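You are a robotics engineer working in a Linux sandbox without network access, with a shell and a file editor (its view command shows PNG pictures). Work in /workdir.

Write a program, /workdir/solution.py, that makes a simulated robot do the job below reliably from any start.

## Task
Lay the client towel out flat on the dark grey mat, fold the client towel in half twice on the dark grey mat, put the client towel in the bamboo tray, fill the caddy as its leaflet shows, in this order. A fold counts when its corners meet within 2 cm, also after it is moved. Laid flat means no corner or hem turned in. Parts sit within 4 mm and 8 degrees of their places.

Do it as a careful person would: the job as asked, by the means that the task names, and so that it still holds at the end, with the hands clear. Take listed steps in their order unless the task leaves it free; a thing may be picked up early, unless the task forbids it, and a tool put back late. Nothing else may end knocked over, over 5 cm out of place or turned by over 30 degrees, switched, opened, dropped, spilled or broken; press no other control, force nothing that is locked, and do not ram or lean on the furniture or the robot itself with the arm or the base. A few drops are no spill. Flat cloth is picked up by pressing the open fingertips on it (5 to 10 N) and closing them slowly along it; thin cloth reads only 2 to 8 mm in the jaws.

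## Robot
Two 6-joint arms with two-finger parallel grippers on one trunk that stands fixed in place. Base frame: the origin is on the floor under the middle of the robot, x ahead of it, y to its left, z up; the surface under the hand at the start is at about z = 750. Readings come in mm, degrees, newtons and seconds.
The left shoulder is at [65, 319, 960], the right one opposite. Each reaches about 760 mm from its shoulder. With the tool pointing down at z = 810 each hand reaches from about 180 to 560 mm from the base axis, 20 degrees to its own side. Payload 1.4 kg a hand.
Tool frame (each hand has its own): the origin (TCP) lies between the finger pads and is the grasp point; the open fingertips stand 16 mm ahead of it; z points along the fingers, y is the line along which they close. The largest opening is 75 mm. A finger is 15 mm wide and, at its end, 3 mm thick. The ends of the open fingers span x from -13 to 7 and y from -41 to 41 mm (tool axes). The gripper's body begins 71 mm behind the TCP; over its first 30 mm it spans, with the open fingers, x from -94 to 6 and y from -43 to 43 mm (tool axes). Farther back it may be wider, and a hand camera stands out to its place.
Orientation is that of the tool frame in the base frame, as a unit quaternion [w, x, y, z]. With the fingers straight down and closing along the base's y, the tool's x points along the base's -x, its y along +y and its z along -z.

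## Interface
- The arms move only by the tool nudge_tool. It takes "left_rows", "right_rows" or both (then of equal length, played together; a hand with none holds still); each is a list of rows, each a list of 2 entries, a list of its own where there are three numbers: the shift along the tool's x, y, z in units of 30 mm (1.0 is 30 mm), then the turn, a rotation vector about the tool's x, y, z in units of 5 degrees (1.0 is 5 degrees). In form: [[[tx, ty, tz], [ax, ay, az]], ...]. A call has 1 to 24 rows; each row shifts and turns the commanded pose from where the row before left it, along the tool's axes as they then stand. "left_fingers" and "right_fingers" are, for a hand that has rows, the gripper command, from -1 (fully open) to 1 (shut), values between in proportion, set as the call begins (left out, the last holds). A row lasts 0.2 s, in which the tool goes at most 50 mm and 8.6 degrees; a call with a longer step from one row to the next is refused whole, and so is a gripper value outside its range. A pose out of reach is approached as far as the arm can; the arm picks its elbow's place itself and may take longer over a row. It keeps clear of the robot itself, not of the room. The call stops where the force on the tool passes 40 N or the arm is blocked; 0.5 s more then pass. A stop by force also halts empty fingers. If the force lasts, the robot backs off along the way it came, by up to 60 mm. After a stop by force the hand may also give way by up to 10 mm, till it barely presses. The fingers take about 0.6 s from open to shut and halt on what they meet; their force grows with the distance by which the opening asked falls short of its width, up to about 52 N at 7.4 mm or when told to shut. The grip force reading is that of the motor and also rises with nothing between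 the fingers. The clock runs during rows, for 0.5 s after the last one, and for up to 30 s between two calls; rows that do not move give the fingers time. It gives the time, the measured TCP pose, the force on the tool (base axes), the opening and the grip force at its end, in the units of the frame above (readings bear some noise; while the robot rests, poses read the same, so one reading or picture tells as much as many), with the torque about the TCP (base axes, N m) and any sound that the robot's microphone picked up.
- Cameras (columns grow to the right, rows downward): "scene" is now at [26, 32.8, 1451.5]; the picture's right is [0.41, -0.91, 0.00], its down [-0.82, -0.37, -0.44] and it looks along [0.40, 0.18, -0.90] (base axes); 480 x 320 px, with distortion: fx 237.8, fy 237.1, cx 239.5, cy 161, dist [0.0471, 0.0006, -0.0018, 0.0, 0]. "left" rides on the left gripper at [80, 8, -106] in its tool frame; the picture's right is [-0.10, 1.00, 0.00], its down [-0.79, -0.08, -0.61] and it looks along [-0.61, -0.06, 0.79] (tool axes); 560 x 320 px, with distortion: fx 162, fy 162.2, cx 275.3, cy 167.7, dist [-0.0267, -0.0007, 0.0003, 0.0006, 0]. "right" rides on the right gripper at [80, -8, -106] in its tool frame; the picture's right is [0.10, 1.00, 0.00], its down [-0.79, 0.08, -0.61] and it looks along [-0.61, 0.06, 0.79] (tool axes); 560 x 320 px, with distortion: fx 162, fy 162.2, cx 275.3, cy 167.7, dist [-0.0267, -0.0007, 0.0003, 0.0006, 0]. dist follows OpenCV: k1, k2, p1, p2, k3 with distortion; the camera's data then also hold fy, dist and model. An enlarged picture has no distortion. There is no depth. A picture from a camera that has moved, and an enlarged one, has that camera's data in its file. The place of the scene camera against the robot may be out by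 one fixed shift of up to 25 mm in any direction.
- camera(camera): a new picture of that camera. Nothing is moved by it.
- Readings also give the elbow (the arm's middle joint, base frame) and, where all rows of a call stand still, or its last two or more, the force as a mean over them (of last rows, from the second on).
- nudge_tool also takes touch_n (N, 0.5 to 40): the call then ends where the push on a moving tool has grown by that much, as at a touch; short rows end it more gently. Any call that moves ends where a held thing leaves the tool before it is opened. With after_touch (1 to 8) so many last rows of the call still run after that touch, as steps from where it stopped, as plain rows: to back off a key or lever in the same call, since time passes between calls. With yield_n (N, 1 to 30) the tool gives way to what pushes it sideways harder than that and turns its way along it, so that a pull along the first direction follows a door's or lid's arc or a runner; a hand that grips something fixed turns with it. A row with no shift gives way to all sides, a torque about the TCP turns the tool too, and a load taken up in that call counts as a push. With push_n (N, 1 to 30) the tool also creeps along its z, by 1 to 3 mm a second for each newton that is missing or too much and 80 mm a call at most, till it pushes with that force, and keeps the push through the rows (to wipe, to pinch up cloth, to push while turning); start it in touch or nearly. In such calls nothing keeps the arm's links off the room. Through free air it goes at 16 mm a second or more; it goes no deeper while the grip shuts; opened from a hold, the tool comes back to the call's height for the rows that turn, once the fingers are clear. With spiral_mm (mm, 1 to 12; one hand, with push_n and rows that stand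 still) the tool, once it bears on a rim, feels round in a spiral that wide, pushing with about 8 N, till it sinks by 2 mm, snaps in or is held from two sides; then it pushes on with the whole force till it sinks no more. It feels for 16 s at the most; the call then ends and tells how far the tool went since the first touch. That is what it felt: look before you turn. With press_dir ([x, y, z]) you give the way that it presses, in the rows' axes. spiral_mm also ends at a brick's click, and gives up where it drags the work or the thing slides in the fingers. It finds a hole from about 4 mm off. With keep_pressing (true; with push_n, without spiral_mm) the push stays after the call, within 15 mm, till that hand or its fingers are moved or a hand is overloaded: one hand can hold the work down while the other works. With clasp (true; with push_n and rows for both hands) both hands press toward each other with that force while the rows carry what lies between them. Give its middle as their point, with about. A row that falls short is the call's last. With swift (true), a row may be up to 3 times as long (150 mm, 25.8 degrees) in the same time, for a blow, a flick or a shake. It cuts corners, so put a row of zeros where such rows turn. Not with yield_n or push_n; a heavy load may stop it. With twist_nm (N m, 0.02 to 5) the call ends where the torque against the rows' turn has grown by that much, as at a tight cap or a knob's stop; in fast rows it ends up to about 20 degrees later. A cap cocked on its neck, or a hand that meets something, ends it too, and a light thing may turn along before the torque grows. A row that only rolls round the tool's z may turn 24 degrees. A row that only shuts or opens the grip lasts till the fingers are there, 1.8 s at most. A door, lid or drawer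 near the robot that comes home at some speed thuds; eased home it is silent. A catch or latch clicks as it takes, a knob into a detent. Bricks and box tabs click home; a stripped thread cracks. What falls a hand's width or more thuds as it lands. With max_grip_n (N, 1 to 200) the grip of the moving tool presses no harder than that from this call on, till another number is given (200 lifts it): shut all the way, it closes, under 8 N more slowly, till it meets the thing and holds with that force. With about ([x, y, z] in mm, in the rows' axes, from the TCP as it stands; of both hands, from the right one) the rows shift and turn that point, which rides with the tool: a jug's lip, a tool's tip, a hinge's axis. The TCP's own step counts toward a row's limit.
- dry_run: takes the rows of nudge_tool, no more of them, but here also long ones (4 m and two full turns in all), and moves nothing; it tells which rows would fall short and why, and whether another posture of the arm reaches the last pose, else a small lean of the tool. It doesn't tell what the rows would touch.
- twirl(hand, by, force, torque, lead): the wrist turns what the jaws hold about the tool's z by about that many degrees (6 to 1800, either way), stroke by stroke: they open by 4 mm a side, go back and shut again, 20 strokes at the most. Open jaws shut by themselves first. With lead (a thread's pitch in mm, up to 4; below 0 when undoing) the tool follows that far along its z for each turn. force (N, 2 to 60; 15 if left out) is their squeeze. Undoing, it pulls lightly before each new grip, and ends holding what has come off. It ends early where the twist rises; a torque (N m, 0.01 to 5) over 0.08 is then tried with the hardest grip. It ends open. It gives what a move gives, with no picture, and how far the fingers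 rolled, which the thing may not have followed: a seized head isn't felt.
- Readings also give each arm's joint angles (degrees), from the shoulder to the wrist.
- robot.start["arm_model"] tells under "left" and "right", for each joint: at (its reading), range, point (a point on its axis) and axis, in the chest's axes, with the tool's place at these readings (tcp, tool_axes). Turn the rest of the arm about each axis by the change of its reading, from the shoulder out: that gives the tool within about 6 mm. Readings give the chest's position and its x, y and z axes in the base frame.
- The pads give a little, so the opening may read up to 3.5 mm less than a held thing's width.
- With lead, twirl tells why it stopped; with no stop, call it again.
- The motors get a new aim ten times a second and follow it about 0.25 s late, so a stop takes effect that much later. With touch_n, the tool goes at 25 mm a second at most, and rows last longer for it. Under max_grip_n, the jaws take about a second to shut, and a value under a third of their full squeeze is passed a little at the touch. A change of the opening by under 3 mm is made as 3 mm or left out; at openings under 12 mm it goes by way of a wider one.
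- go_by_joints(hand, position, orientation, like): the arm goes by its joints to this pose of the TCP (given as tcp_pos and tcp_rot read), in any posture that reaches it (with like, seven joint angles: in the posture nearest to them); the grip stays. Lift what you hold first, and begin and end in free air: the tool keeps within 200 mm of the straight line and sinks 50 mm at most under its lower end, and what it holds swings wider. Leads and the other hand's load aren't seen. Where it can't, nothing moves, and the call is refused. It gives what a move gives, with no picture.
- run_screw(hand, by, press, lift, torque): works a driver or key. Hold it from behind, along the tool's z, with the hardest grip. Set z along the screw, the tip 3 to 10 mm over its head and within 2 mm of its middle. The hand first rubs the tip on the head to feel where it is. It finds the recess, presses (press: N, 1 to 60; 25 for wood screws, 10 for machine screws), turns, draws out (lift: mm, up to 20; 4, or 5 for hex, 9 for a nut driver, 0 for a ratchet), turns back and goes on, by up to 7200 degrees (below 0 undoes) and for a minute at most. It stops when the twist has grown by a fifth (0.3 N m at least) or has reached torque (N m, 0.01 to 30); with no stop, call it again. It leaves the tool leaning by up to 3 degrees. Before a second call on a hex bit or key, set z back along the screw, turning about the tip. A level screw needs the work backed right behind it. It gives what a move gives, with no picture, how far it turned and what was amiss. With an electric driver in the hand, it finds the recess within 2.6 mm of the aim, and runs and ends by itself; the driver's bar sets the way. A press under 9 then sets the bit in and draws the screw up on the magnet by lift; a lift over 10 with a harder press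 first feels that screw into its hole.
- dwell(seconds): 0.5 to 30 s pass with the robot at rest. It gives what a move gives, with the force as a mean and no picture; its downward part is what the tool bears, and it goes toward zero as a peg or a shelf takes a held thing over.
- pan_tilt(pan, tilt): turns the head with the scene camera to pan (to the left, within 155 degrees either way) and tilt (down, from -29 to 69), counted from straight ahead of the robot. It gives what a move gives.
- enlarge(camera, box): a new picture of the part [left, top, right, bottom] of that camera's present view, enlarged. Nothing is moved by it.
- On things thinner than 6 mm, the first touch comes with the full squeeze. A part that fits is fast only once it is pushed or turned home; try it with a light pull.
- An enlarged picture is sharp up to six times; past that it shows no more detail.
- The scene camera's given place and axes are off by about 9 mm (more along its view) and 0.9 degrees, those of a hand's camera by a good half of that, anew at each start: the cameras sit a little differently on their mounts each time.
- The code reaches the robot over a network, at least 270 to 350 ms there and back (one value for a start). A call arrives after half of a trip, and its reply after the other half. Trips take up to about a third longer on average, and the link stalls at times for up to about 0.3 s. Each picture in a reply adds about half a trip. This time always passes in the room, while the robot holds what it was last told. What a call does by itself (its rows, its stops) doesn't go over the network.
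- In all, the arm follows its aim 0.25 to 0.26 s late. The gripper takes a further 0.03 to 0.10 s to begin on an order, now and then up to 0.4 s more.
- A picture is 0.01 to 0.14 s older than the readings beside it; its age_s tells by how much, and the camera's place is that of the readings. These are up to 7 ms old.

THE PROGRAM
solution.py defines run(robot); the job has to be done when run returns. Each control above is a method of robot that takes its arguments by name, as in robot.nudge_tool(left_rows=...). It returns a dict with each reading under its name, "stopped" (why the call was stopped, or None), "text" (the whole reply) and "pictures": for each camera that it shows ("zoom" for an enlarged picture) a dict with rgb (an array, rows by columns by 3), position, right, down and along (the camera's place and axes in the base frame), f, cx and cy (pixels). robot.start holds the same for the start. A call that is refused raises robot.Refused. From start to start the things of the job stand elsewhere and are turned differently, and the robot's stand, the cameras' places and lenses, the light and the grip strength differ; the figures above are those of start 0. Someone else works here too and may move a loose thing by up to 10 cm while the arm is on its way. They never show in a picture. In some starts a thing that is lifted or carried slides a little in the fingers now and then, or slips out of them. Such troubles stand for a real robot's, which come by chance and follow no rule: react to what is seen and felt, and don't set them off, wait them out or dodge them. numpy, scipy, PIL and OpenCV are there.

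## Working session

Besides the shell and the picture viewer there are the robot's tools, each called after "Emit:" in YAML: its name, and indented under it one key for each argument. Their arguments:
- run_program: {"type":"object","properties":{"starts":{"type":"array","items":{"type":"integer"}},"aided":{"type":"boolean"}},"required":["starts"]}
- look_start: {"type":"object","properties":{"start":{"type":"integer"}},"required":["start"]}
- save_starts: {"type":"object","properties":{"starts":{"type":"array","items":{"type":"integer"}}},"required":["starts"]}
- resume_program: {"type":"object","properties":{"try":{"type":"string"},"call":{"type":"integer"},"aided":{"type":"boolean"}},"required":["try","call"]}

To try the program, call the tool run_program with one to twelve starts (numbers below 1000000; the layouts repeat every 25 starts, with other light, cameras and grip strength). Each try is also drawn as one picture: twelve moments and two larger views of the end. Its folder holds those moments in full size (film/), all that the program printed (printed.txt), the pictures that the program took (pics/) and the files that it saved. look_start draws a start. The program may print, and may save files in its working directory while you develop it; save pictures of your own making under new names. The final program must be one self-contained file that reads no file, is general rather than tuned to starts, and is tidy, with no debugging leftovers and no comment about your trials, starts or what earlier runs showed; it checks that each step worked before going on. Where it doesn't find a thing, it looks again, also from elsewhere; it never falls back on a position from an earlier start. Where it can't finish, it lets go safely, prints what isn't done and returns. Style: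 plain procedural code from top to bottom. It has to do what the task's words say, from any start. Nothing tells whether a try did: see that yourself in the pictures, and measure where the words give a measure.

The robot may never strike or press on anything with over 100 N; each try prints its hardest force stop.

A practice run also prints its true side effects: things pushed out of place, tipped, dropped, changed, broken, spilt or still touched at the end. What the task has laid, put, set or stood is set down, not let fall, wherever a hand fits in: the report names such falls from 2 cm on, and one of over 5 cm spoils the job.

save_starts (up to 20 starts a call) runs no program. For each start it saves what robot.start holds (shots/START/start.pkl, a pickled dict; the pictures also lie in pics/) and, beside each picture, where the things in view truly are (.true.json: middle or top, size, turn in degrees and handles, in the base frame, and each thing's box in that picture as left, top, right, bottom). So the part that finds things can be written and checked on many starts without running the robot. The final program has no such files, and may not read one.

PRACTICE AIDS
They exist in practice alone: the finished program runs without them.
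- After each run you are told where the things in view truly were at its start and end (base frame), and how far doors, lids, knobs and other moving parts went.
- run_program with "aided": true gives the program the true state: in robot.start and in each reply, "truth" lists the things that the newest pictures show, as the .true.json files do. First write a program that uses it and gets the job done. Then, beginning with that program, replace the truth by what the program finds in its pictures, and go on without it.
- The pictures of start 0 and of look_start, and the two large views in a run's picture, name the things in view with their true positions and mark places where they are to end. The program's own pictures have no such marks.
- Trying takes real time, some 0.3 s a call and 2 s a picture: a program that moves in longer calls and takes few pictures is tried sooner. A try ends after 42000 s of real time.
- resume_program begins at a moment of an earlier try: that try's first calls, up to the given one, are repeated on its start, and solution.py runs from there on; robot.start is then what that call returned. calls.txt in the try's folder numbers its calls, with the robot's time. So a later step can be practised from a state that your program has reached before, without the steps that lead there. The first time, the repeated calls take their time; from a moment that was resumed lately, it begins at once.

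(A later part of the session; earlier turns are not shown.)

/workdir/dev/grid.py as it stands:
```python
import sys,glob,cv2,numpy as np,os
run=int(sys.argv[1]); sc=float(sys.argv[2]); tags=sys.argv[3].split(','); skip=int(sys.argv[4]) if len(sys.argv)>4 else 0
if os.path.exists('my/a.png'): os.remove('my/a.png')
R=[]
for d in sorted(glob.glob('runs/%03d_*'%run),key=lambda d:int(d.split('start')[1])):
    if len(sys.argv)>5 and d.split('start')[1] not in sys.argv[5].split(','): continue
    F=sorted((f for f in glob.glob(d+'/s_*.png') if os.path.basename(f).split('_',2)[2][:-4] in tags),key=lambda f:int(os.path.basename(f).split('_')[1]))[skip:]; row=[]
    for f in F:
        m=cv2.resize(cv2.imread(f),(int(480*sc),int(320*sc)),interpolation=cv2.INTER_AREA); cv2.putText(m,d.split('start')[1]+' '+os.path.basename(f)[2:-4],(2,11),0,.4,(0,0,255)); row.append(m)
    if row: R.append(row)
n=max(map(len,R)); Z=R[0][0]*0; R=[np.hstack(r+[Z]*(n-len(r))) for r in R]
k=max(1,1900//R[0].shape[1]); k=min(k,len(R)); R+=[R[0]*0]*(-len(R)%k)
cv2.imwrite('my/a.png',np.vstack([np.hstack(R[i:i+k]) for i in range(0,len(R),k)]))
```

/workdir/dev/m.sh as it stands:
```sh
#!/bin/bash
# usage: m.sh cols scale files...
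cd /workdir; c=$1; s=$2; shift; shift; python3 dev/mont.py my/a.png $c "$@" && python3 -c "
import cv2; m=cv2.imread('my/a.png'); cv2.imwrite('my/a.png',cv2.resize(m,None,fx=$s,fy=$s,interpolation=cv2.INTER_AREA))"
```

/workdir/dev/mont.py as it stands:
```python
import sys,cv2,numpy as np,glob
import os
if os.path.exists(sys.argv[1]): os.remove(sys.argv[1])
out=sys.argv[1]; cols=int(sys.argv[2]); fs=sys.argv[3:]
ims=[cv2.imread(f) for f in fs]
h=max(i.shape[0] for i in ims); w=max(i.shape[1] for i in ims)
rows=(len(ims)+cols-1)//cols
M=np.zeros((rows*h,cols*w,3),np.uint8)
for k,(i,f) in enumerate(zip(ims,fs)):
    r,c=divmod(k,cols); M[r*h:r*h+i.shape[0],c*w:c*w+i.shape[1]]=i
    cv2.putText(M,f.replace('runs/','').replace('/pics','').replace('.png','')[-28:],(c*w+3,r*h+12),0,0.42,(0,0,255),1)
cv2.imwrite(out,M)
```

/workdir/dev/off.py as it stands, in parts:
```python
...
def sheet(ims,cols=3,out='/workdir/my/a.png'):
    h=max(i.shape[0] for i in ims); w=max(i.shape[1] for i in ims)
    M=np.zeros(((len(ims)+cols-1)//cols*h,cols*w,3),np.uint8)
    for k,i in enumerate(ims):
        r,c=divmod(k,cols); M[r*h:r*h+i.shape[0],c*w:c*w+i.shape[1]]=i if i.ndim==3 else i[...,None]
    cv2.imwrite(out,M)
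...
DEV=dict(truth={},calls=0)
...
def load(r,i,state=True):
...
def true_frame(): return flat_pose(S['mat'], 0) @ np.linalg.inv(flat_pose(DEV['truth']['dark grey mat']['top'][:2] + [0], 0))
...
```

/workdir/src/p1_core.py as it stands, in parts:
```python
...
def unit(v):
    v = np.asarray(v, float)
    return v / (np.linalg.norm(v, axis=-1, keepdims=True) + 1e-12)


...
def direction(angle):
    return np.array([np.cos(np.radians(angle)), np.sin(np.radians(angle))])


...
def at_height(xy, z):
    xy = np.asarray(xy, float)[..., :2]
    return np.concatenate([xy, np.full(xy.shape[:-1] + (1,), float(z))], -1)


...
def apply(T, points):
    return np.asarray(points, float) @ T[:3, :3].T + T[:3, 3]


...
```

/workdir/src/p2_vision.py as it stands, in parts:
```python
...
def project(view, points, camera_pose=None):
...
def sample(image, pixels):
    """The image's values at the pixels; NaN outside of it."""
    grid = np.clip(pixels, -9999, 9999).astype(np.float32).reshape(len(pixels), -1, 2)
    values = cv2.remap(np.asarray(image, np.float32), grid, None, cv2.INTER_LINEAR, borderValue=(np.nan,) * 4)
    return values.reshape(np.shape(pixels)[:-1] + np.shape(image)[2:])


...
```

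Emit:
run_program:
  starts: [0,2,9,13,17,8]
  aided: true

```text
start 0: the program ran to its end; ended at 98 s after 72 calls; force stops 0; side effects: none; picture: runs/015_start0/film.png
truly, at the start (base frame, mm): client towel middle [377.0, 177.0, 774.0], its own corners [[275.0, 150.0, 753.0], [400.0, 201.0, 753.0], [509.0, 234.0, 753.0], [272.0, 138.0, 753.0]], 22% lying open; dark grey mat top [380.0, 250.0, 750.0], turned -90.0 degrees; bamboo tray top [395.0, -98.0, 754.0], turned -110.0 degrees; manicure caddy middle [445.0, 593.0, 770.0], turned -92.0 degrees; base coat bottle middle [262.0, 658.0, 797.0], turned 111.0 degrees; cherry polish bottle middle [396.0, 388.0, 789.0], turned 161.0 degrees; top coat bottle middle [210.0, 575.0, 797.0], turned -2.0 degrees; nail prep bottle middle [337.0, 662.0, 797.0], turned -92.0 degrees; small oil bottle middle [247.0, 441.0, 764.0], turned 179.0 degrees; hand cream tube middle [203.0, 621.0, 800.0], turned 87.0 degrees; nail dusting brush middle [205.0, 758.0, 765.0], turned -3.0 degrees; bamboo tray middle [395.0, -98.0, 760.0], turned -110.0 degrees; caddy board middle [345.0, 596.0, 754.0], turned -92.0 degrees
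truly, at the end (base frame, mm): client towel middle [377.0, 177.0, 774.0], its own corners [[275.0, 150.0, 753.0], [400.0, 201.0, 753.0], [509.0, 234.0, 753.0], [272.0, 138.0, 753.0]], 22% lying open; dark grey mat top [380.0, 250.0, 750.0], turned -90.0 degrees; bamboo tray top [395.0, -98.0, 754.0], turned -110.0 degrees; manicure caddy middle [445.0, 593.0, 770.0], turned -92.0 degrees; base coat bottle middle [262.0, 658.0, 797.0], turned 111.0 degrees; cherry polish bottle middle [396.0, 388.0, 789.0], turned 161.0 degrees; top coat bottle middle [210.0, 575.0, 797.0], turned -2.0 degrees; nail prep bottle middle [337.0, 662.0, 797.0], turned -92.0 degrees; small oil bottle middle [247.0, 441.0, 764.0], turned 179.0 degrees; hand cream tube middle [203.0, 621.0, 800.0], turned 87.0 degrees; nail dusting brush middle [205.0, 758.0, 765.0], turned -3.0 degrees; caddy board middle [345.0, 596.0, 754.0], turned -92.0 degrees; bamboo tray middle [395.0, -98.0, 760.0], turned -110.0 degrees

start 2: the program ran to its end; ended at 100 s after 72 calls; force stops 0; side effects: none; picture: runs/015_start2/film.png
truly, at the start (base frame, mm): client towel middle [301.0, 206.0, 777.0], its own corners [[217.0, 144.0, 753.0], [319.0, 231.0, 753.0], [426.0, 284.0, 753.0], [197.0, 161.0, 789.0]], 18% lying open; dark grey mat top [380.0, 250.0, 750.0], turned -90.0 degrees; bamboo tray top [343.0, -44.0, 754.0], turned -68.0 degrees; manicure caddy middle [478.0, 656.0, 770.0], turned 115.0 degrees; base coat bottle middle [214.0, 502.0, 797.0], turned -3.0 degrees; cherry polish bottle middle [376.0, 439.0, 764.0], turned -178.0 degrees; top coat bottle middle [304.0, 450.0, 764.0], turned 179.0 degrees; nail prep bottle middle [279.0, 636.0, 797.0],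 turned 87.0 degrees; small oil bottle middle [355.0, 544.0, 797.0], turned -83.0 degrees; hand cream tube middle [200.0, 583.0, 800.0], turned -15.0 degrees; nail dusting brush middle [293.0, 692.0, 796.0], turned -105.0 degrees; bamboo tray middle [343.0, -44.0, 760.0], turned -68.0 degrees; caddy board middle [355.0, 600.0, 754.0], turned -90.0 degrees
truly, at the end (base frame, mm): client towel middle [301.0, 206.0, 777.0], its own corners [[217.0, 144.0, 753.0], [319.0, 231.0, 753.0], [426.0, 284.0, 753.0], [197.0, 161.0, 789.0]], 18% lying open; dark grey mat top [380.0, 250.0, 750.0], turned -90.0 degrees; bamboo tray top [343.0, -44.0, 754.0], turned -68.0 degrees; manicure caddy middle [478.0, 656.0, 770.0], turned 115.0 degrees; base coat bottle middle [214.0, 502.0, 797.0], turned -3.0 degrees; cherry polish bottle middle [376.0, 439.0, 764.0], turned -178.0 degrees; top coat bottle middle [304.0, 450.0, 764.0], turned 179.0 degrees; nail prep bottle middle [279.0, 636.0, 797.0], turned 87.0 degrees; small oil bottle middle [355.0, 544.0, 797.0], turned -83.0 degrees; hand cream tube middle [200.0, 583.0, 800.0], turned -15.0 degrees; nail dusting brush middle [293.0, 692.0, 796.0], turned -105.0 degrees; caddy board middle [355.0, 600.0, 754.0], turned -90.0 degrees; bamboo tray middle [343.0, -44.0, 760.0], turned -68.0 degrees; caddy leaflet middle [714.0, 633.0, 883.0], turned -87.0 degrees

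start 9: the program ran to its end; ended at 93 s after 72 calls; force stops 0; side effects: none; picture: runs/015_start9/film.png
truly, at the start (base frame, mm): client towel middle [300.0, 162.0, 778.0], its own corners [[223.0, 94.0, 753.0], [318.0, 191.0, 753.0], [424.0, 236.0, 753.0], [208.0, 112.0, 773.0]], 18% lying open; dark grey mat top [380.0, 150.0, 750.0], turned -90.0 degrees; bamboo tray top [333.0, -106.0, 754.0], turned -94.0 degrees; manicure caddy middle [488.0, 493.0, 770.0], turned -94.0 degrees; base coat bottle middle [348.0, 523.0, 797.0], turned 9.0 degrees; cherry polish bottle middle [383.0, 418.0, 797.0], turned -44.0 degrees; top coat bottle middle [337.0, 591.0, 797.0], turned 151.0 degrees; nail prep bottle middle [389.0, 588.0, 797.0], turned 160.0 degrees; small oil bottle middle [270.0, 578.0, 797.0], turned 111.0 degrees; hand cream tube middle [313.0, 426.0, 800.0], turned 48.0 degrees; nail dusting brush middle [241.0, 522.0, 796.0], turned 92.0 degrees; bamboo tray middle [333.0, -106.0, 760.0], turned -94.0 degrees; caddy board middle [388.0, 501.0, 754.0], turned -94.0 degrees
truly, at the end (base frame, mm): client towel middle [300.0, 162.0, 778.0], its own corners [[223.0, 94.0, 753.0], [318.0, 191.0, 753.0], [424.0, 236.0, 753.0], [208.0, 112.0, 773.0]], 18% lying open; dark grey mat top [380.0, 150.0, 750.0], turned -90.0 degrees; bamboo tray top [333.0, -106.0, 754.0], turned -94.0 degrees; manicure caddy middle [488.0, 493.0, 770.0], turned -94.0 degrees; base coat bottle middle [348.0, 523.0, 797.0], turned 9.0 degrees; cherry polish bottle middle [383.0, 418.0, 797.0], turned -44.0 degrees; top coat bottle middle [337.0, 591.0, 797.0], turned 151.0 degrees; nail prep bottle middle [389.0, 588.0, 797.0], turned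 160.0 degrees; small oil bottle middle [270.0, 578.0, 797.0], turned 111.0 degrees; hand cream tube middle [313.0, 426.0, 800.0], turned 48.0 degrees; nail dusting brush middle [241.0, 522.0, 796.0], turned 92.0 degrees; caddy board middle [388.0, 501.0, 754.0], turned -94.0 degrees; bamboo tray middle [333.0, -106.0, 760.0], turned -94.0 degrees; caddy leaflet middle [687.0, 545.0, 883.0], turned -93.0 degrees

start 13: the program ran to its end; ended at 94 s after 72 calls; force stops 0; side effects: none; picture: runs/015_start13/film.png
truly, at the start (base frame, mm): client towel middle [329.0, 176.0, 779.0], its own corners [[227.0, 159.0, 753.0], [357.0, 186.0, 753.0], [467.0, 171.0, 753.0], [226.0, 172.0, 792.0]], 18% lying open; dark grey mat top [380.0, 250.0, 750.0], turned -90.0 degrees; bamboo tray top [365.0, -53.0, 754.0], turned -79.0 degrees; manicure caddy middle [439.0, 519.0, 770.0], turned -1.0 degrees; base coat bottle middle [339.0, 772.0, 789.0], turned -161.0 degrees; cherry polish bottle middle [208.0, 588.0, 797.0], turned -90.0 degrees; top coat bottle middle [410.0, 627.0, 797.0], turned -39.0 degrees; nail prep bottle middle [556.0, 616.0, 780.0], turned -20.0 degrees; small oil bottle middle [280.0, 756.0, 764.0], turned -1.0 degrees; hand cream tube middle [281.0, 438.0, 763.0], turned -174.0 degrees; nail dusting brush middle [319.0, 635.0, 796.0], turned 147.0 degrees; bamboo tray middle [365.0, -53.0, 760.0], turned -79.0 degrees; caddy board middle [355.0, 600.0, 754.0], turned -90.0 degrees
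truly, at the end (base frame, mm): client towel middle [329.0, 176.0, 779.0], its own corners [[227.0, 159.0, 753.0], [357.0, 186.0, 753.0], [467.0, 171.0, 753.0], [226.0, 172.0, 792.0]], 18% lying open; dark grey mat top [380.0, 250.0, 750.0], turned -90.0 degrees; bamboo tray top [365.0, -53.0, 754.0], turned -79.0 degrees; manicure caddy middle [439.0, 519.0, 770.0], turned -1.0 degrees; base coat bottle middle [339.0, 772.0, 789.0], turned -161.0 degrees; cherry polish bottle middle [208.0, 588.0, 797.0], turned -90.0 degrees; top coat bottle middle [410.0, 627.0, 797.0], turned -39.0 degrees; nail prep bottle middle [556.0, 616.0, 780.0], turned -20.0 degrees; small oil bottle middle [280.0, 756.0, 764.0], turned -1.0 degrees; hand cream tube middle [281.0, 438.0, 763.0], turned -174.0 degrees; nail dusting brush middle [319.0, 635.0, 796.0], turned 147.0 degrees; caddy board middle [355.0, 600.0, 754.0], turned -90.0 degrees; caddy leaflet middle [671.0, 627.0, 883.0], turned -94.0 degrees; bamboo tray middle [365.0, -53.0, 760.0], turned -79.0 degrees

start 17: the program ran to its end; ended at 101 s after 72 calls; force stops 0; side effects: none; picture: runs/015_start17/film.png
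truly, at the start (base frame, mm): client towel middle [327.0, 131.0, 778.0], its own corners [[224.0, 110.0, 753.0], [354.0, 141.0, 753.0], [470.0, 123.0, 753.0], [219.0, 128.0, 789.0]], 19% lying open; dark grey mat top [380.0, 250.0, 750.0], turned -90.0 degrees; bamboo tray top [374.0, -67.0, 754.0], turned -67.0 degrees; manicure caddy middle [428.0, 552.0, 770.0], turned 90.0 degrees; base coat bottle middle [334.0, 585.0, 797.0], turned 132.0 degrees; cherry polish bottle middle [570.0, 556.0, 764.0], turned -89.0 degrees; top coat bottle middle [578.0, 636.0, 764.0], turned -93.0 degrees; nail prep bottle middle [200.0, 621.0, 797.0], turned -100.0 degrees; small oil bottle middle [336.0, 515.0, 797.0], turned -139.0 degrees; hand cream tube middle [316.0, 767.0, 763.0], turned -5.0 degrees; nail dusting brush middle [332.0, 683.0, 796.0], turned -88.0 degrees; bamboo tray middle [374.0, -67.0, 760.0], turned -67.0 degrees; caddy board middle [355.0, 600.0, 754.0], turned -90.0 degrees
truly, at the end (base frame, mm): client towel middle [327.0, 131.0, 778.0], its own corners [[224.0, 110.0, 753.0], [354.0, 141.0, 753.0], [470.0, 123.0, 753.0], [219.0, 128.0, 789.0]], 19% lying open; dark grey mat top [380.0, 250.0, 750.0], turned -90.0 degrees; bamboo tray top [374.0, -67.0, 754.0], turned -67.0 degrees; manicure caddy middle [428.0, 552.0, 770.0], turned 90.0 degrees; base coat bottle middle [334.0, 585.0, 797.0], turned 132.0 degrees; cherry polish bottle middle [570.0, 556.0, 764.0], turned -89.0 degrees; top coat bottle middle [578.0, 636.0, 764.0], turned -93.0 degrees; small oil bottle middle [336.0, 515.0, 797.0], turned -139.0 degrees; hand cream tube middle [316.0, 767.0, 763.0], turned -5.0 degrees; nail dusting brush middle [332.0, 683.0, 796.0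], turned -88.0 degrees; caddy board middle [355.0, 600.0, 754.0], turned -90.0 degrees; bamboo tray middle [374.0, -67.0, 760.0], turned -67.0 degrees; caddy leaflet middle [732.0, 541.0, 883.0], turned -94.0 degrees

start 8: the program ran to its end; ended at 95 s after 72 calls; force stops 0; side effects: none; picture: runs/015_start8/film.png
truly, at the start (base frame, mm): client towel middle [295.0, 214.0, 779.0], its own corners [[227.0, 134.0, 753.0], [308.0, 243.0, 753.0], [414.0, 310.0, 753.0], [214.0, 134.0, 781.0]], 20% lying open; dark grey mat top [380.0, 250.0, 750.0], turned -90.0 degrees; bamboo tray top [394.0, 2.0, 754.0], turned -70.0 degrees; manicure caddy middle [498.0, 623.0, 770.0], turned 103.0 degrees; base coat bottle middle [205.0, 758.0, 764.0], turned -180.0 degrees; cherry polish bottle middle [332.0, 683.0, 797.0], turned 128.0 degrees; top coat bottle middle [388.0, 570.0, 797.0], turned -9.0 degrees; nail prep bottle middle [200.0, 591.0, 797.0], turned 81.0 degrees; small oil bottle middle [281.0, 583.0, 797.0], turned 21.0 degrees; hand cream tube middle [283.0, 525.0, 800.0], turned -65.0 degrees; nail dusting brush middle [368.0, 464.0, 765.0], turned 175.0 degrees; bamboo tray middle [394.0, 2.0, 760.0], turned -70.0 degrees; caddy board middle [350.0, 602.0, 754.0], turned -90.0 degrees
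truly, at the end (base frame, mm): client towel middle [295.0, 214.0, 779.0], its own corners [[227.0, 134.0, 753.0], [308.0, 243.0, 753.0], [414.0, 310.0, 753.0], [214.0, 134.0, 781.0]], 20% lying open; dark grey mat top [380.0, 250.0, 750.0], turned -90.0 degrees; bamboo tray top [394.0, 2.0, 754.0], turned -70.0 degrees; manicure caddy middle [498.0, 623.0, 770.0], turned 103.0 degrees; base coat bottle middle [205.0, 758.0, 764.0], turned -180.0 degrees; cherry polish bottle middle [332.0, 683.0, 797.0], turned 128.0 degrees; top coat bottle middle [388.0, 570.0, 797.0], turned -9.0 degrees; nail prep bottle middle [200.0, 591.0, 797.0], turned 81.0 degrees; small oil bottle middle [281.0, 583.0, 797.0], turned 21.0 degrees; hand cream tube middle [283.0, 525.0, 800.0], turned -65.0 degrees; nail dusting brush middle [368.0, 464.0, 765.0], turned 175.0 degrees; caddy board middle [350.0, 602.0, 754.0], turned -90.0 degrees; caddy leaflet middle [764.0, 562.0, 883.0], turned -79.0 degrees; bamboo tray middle [394.0, 2.0, 760.0], turned -70.0 degrees
```

```bash
cd /workdir && python3 dev/grid.py 15 0.78 area,all
```

```text
(no output)
```

View /workdir/my/a.png

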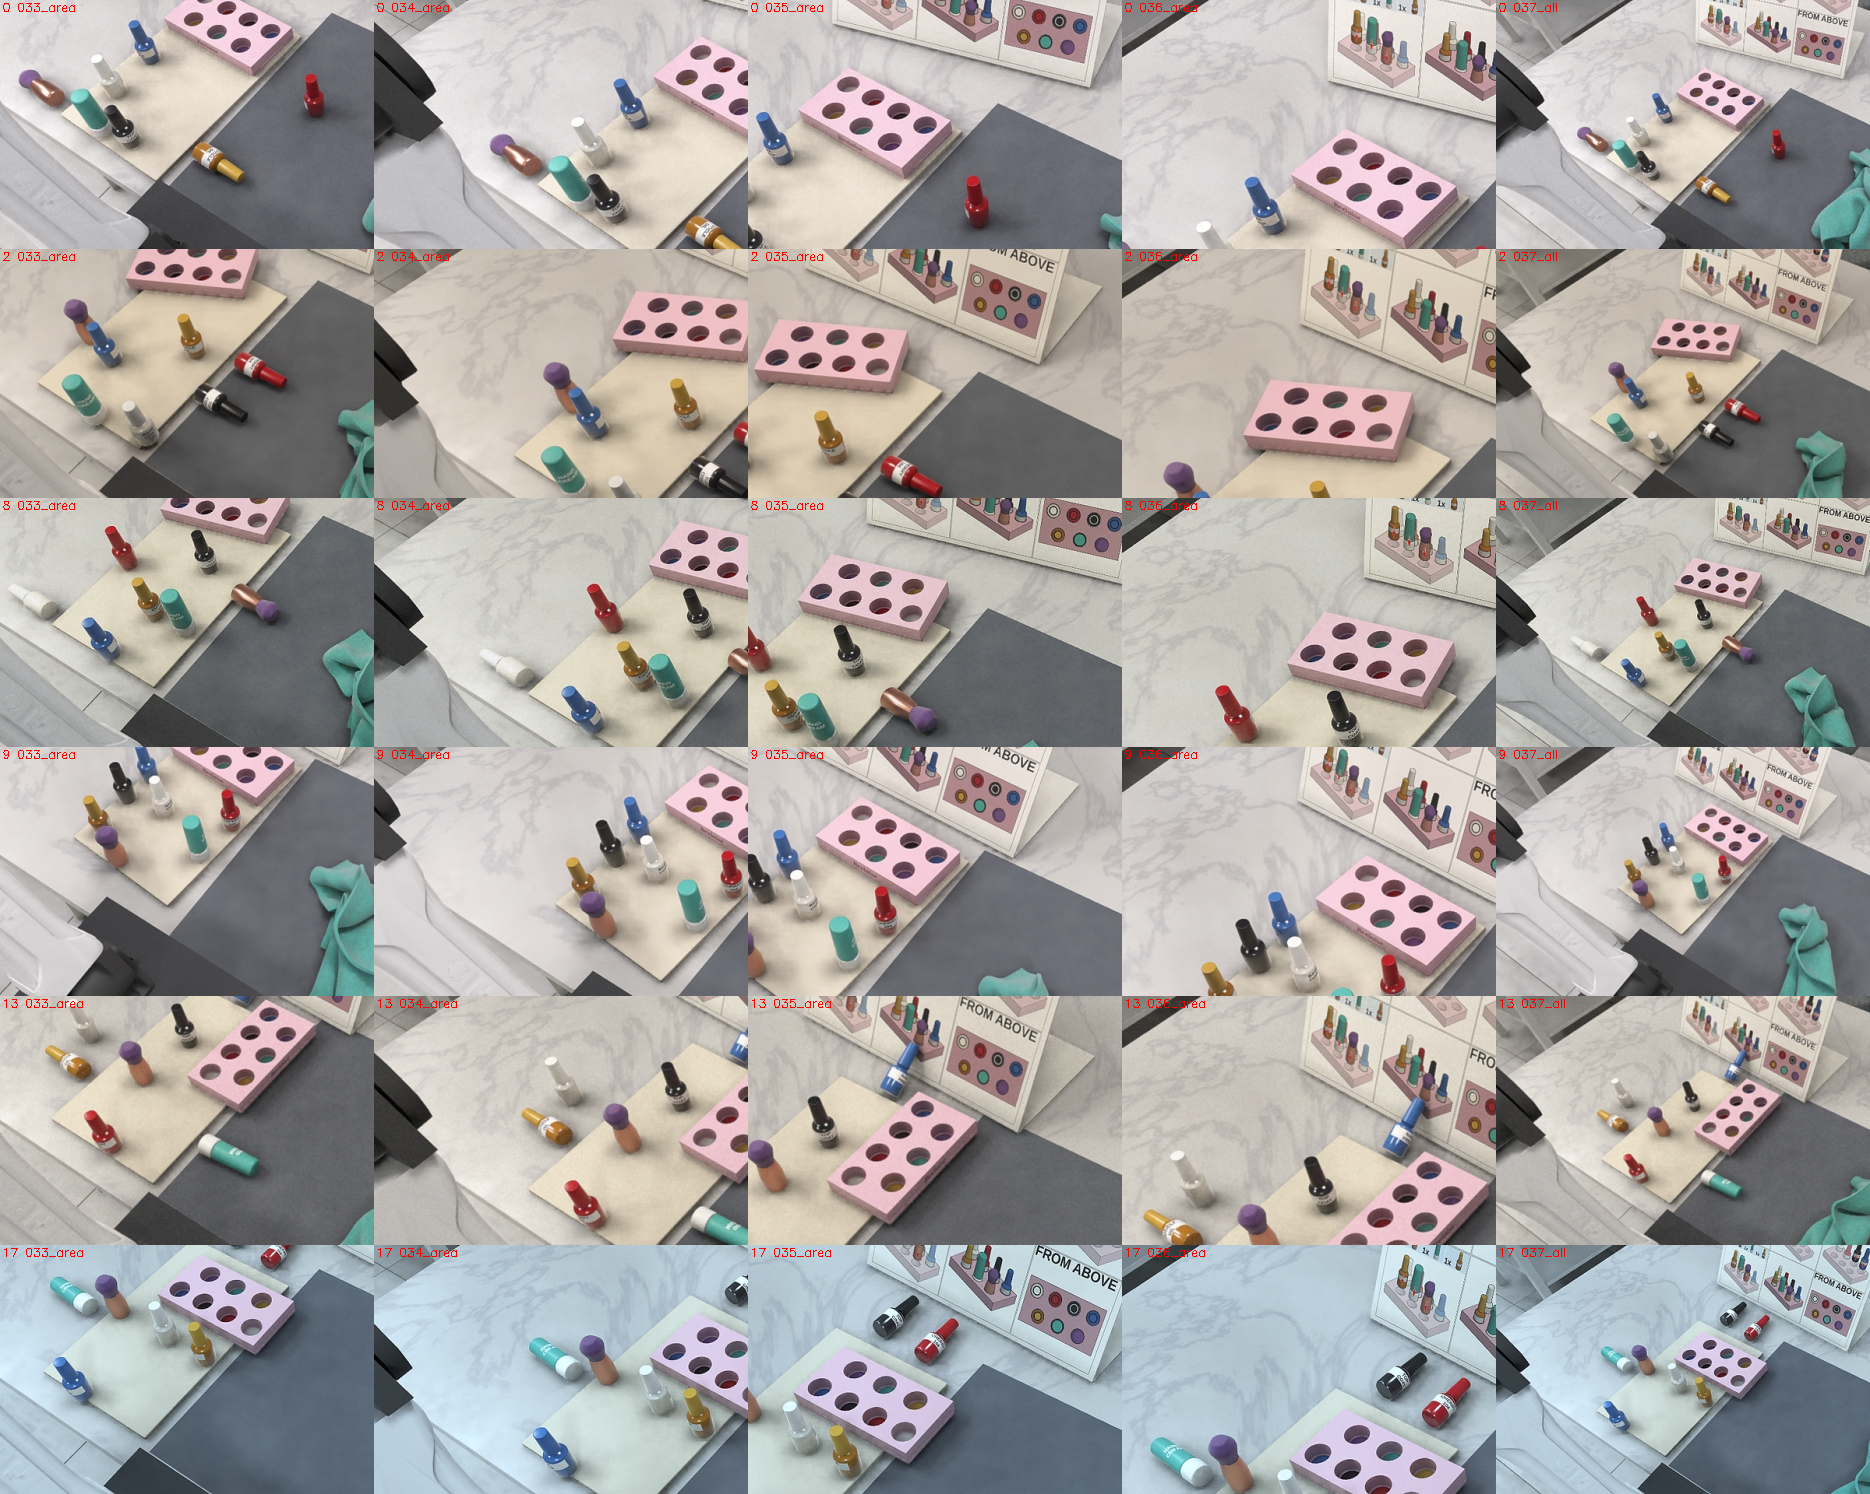

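```bash
cd /workdir && dev/m.sh 4 0.83 $(ls runs/015_start0/s_*_hz.png) $(ls runs/015_start0/s_*_h.png | head -1) $(ls runs/015_start9/s_*_hz.png | sed -n '1p;3p;6p') $(ls runs/015_start9/s_*_h.png | head -1) $(ls runs/015_start13/s_*_hz.png) $(ls runs/015_start8/s_*_hz.png | head -1)
```

```text
(no output)
```

View /workdir/my/a.png

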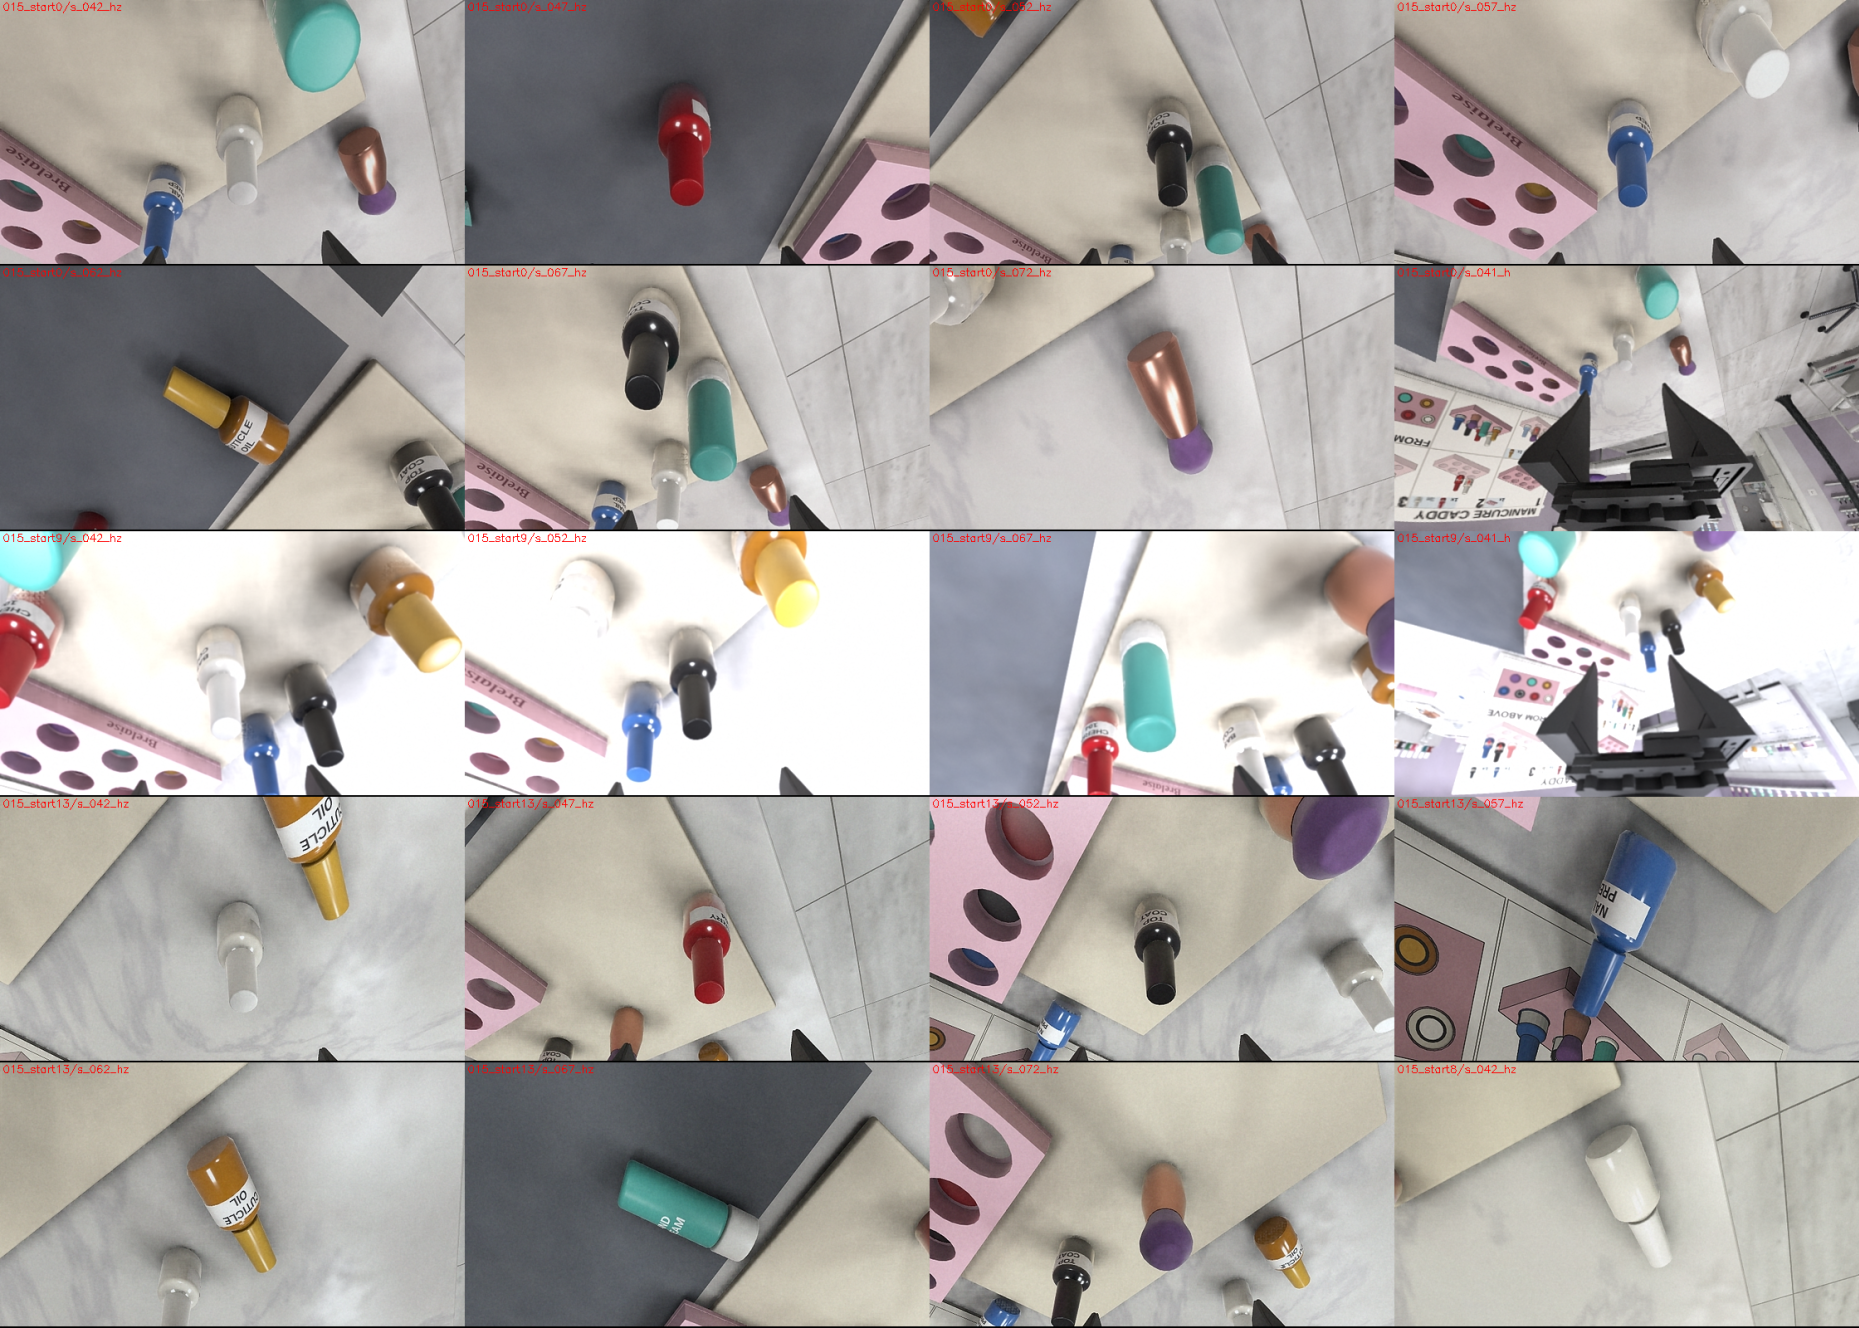

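```bash
cd /workdir && cat > dev/t7.py <<'E'
exec(open('/workdir/dev/off.py').read())
# rectified side views of lying parts for profiles, and colour stats
IM=[]
for r,i,n in (('15_0',62,'small oil bottle'),('15_13',67,'hand cream tube'),('15_8',72,'nail dusting brush'),('15_2',47,'cherry polish bottle')):
    v=load(r,i); c=apply(true_frame(),DEV['truth'][n]['centre']); a=at_height(direction(DEV['truth'][n]['yaw']+90),0)
    b=unit(np.cross(c-v['pose'][:3,3],a))
    g=c+np.arange(-50,50,1/8)[None,:,None]*a+np.arange(-22,22,1/8)[:,None,None]*b
    m=np.nan_to_num(sample(v['rgb'],project(v,g))).astype(np.uint8)[...,::-1].copy()
    for k in range(0,800,40): cv2.line(m,(k,0),(k,12 if k%80 else 24),(0,255,255))
    for k in range(16,352,40): cv2.line(m,(0,k),(14,k),(0,255,255))
    IM.append(m)
sheet(IM,2)
E
python3 dev/t7.py
```

```text
(no output)
```

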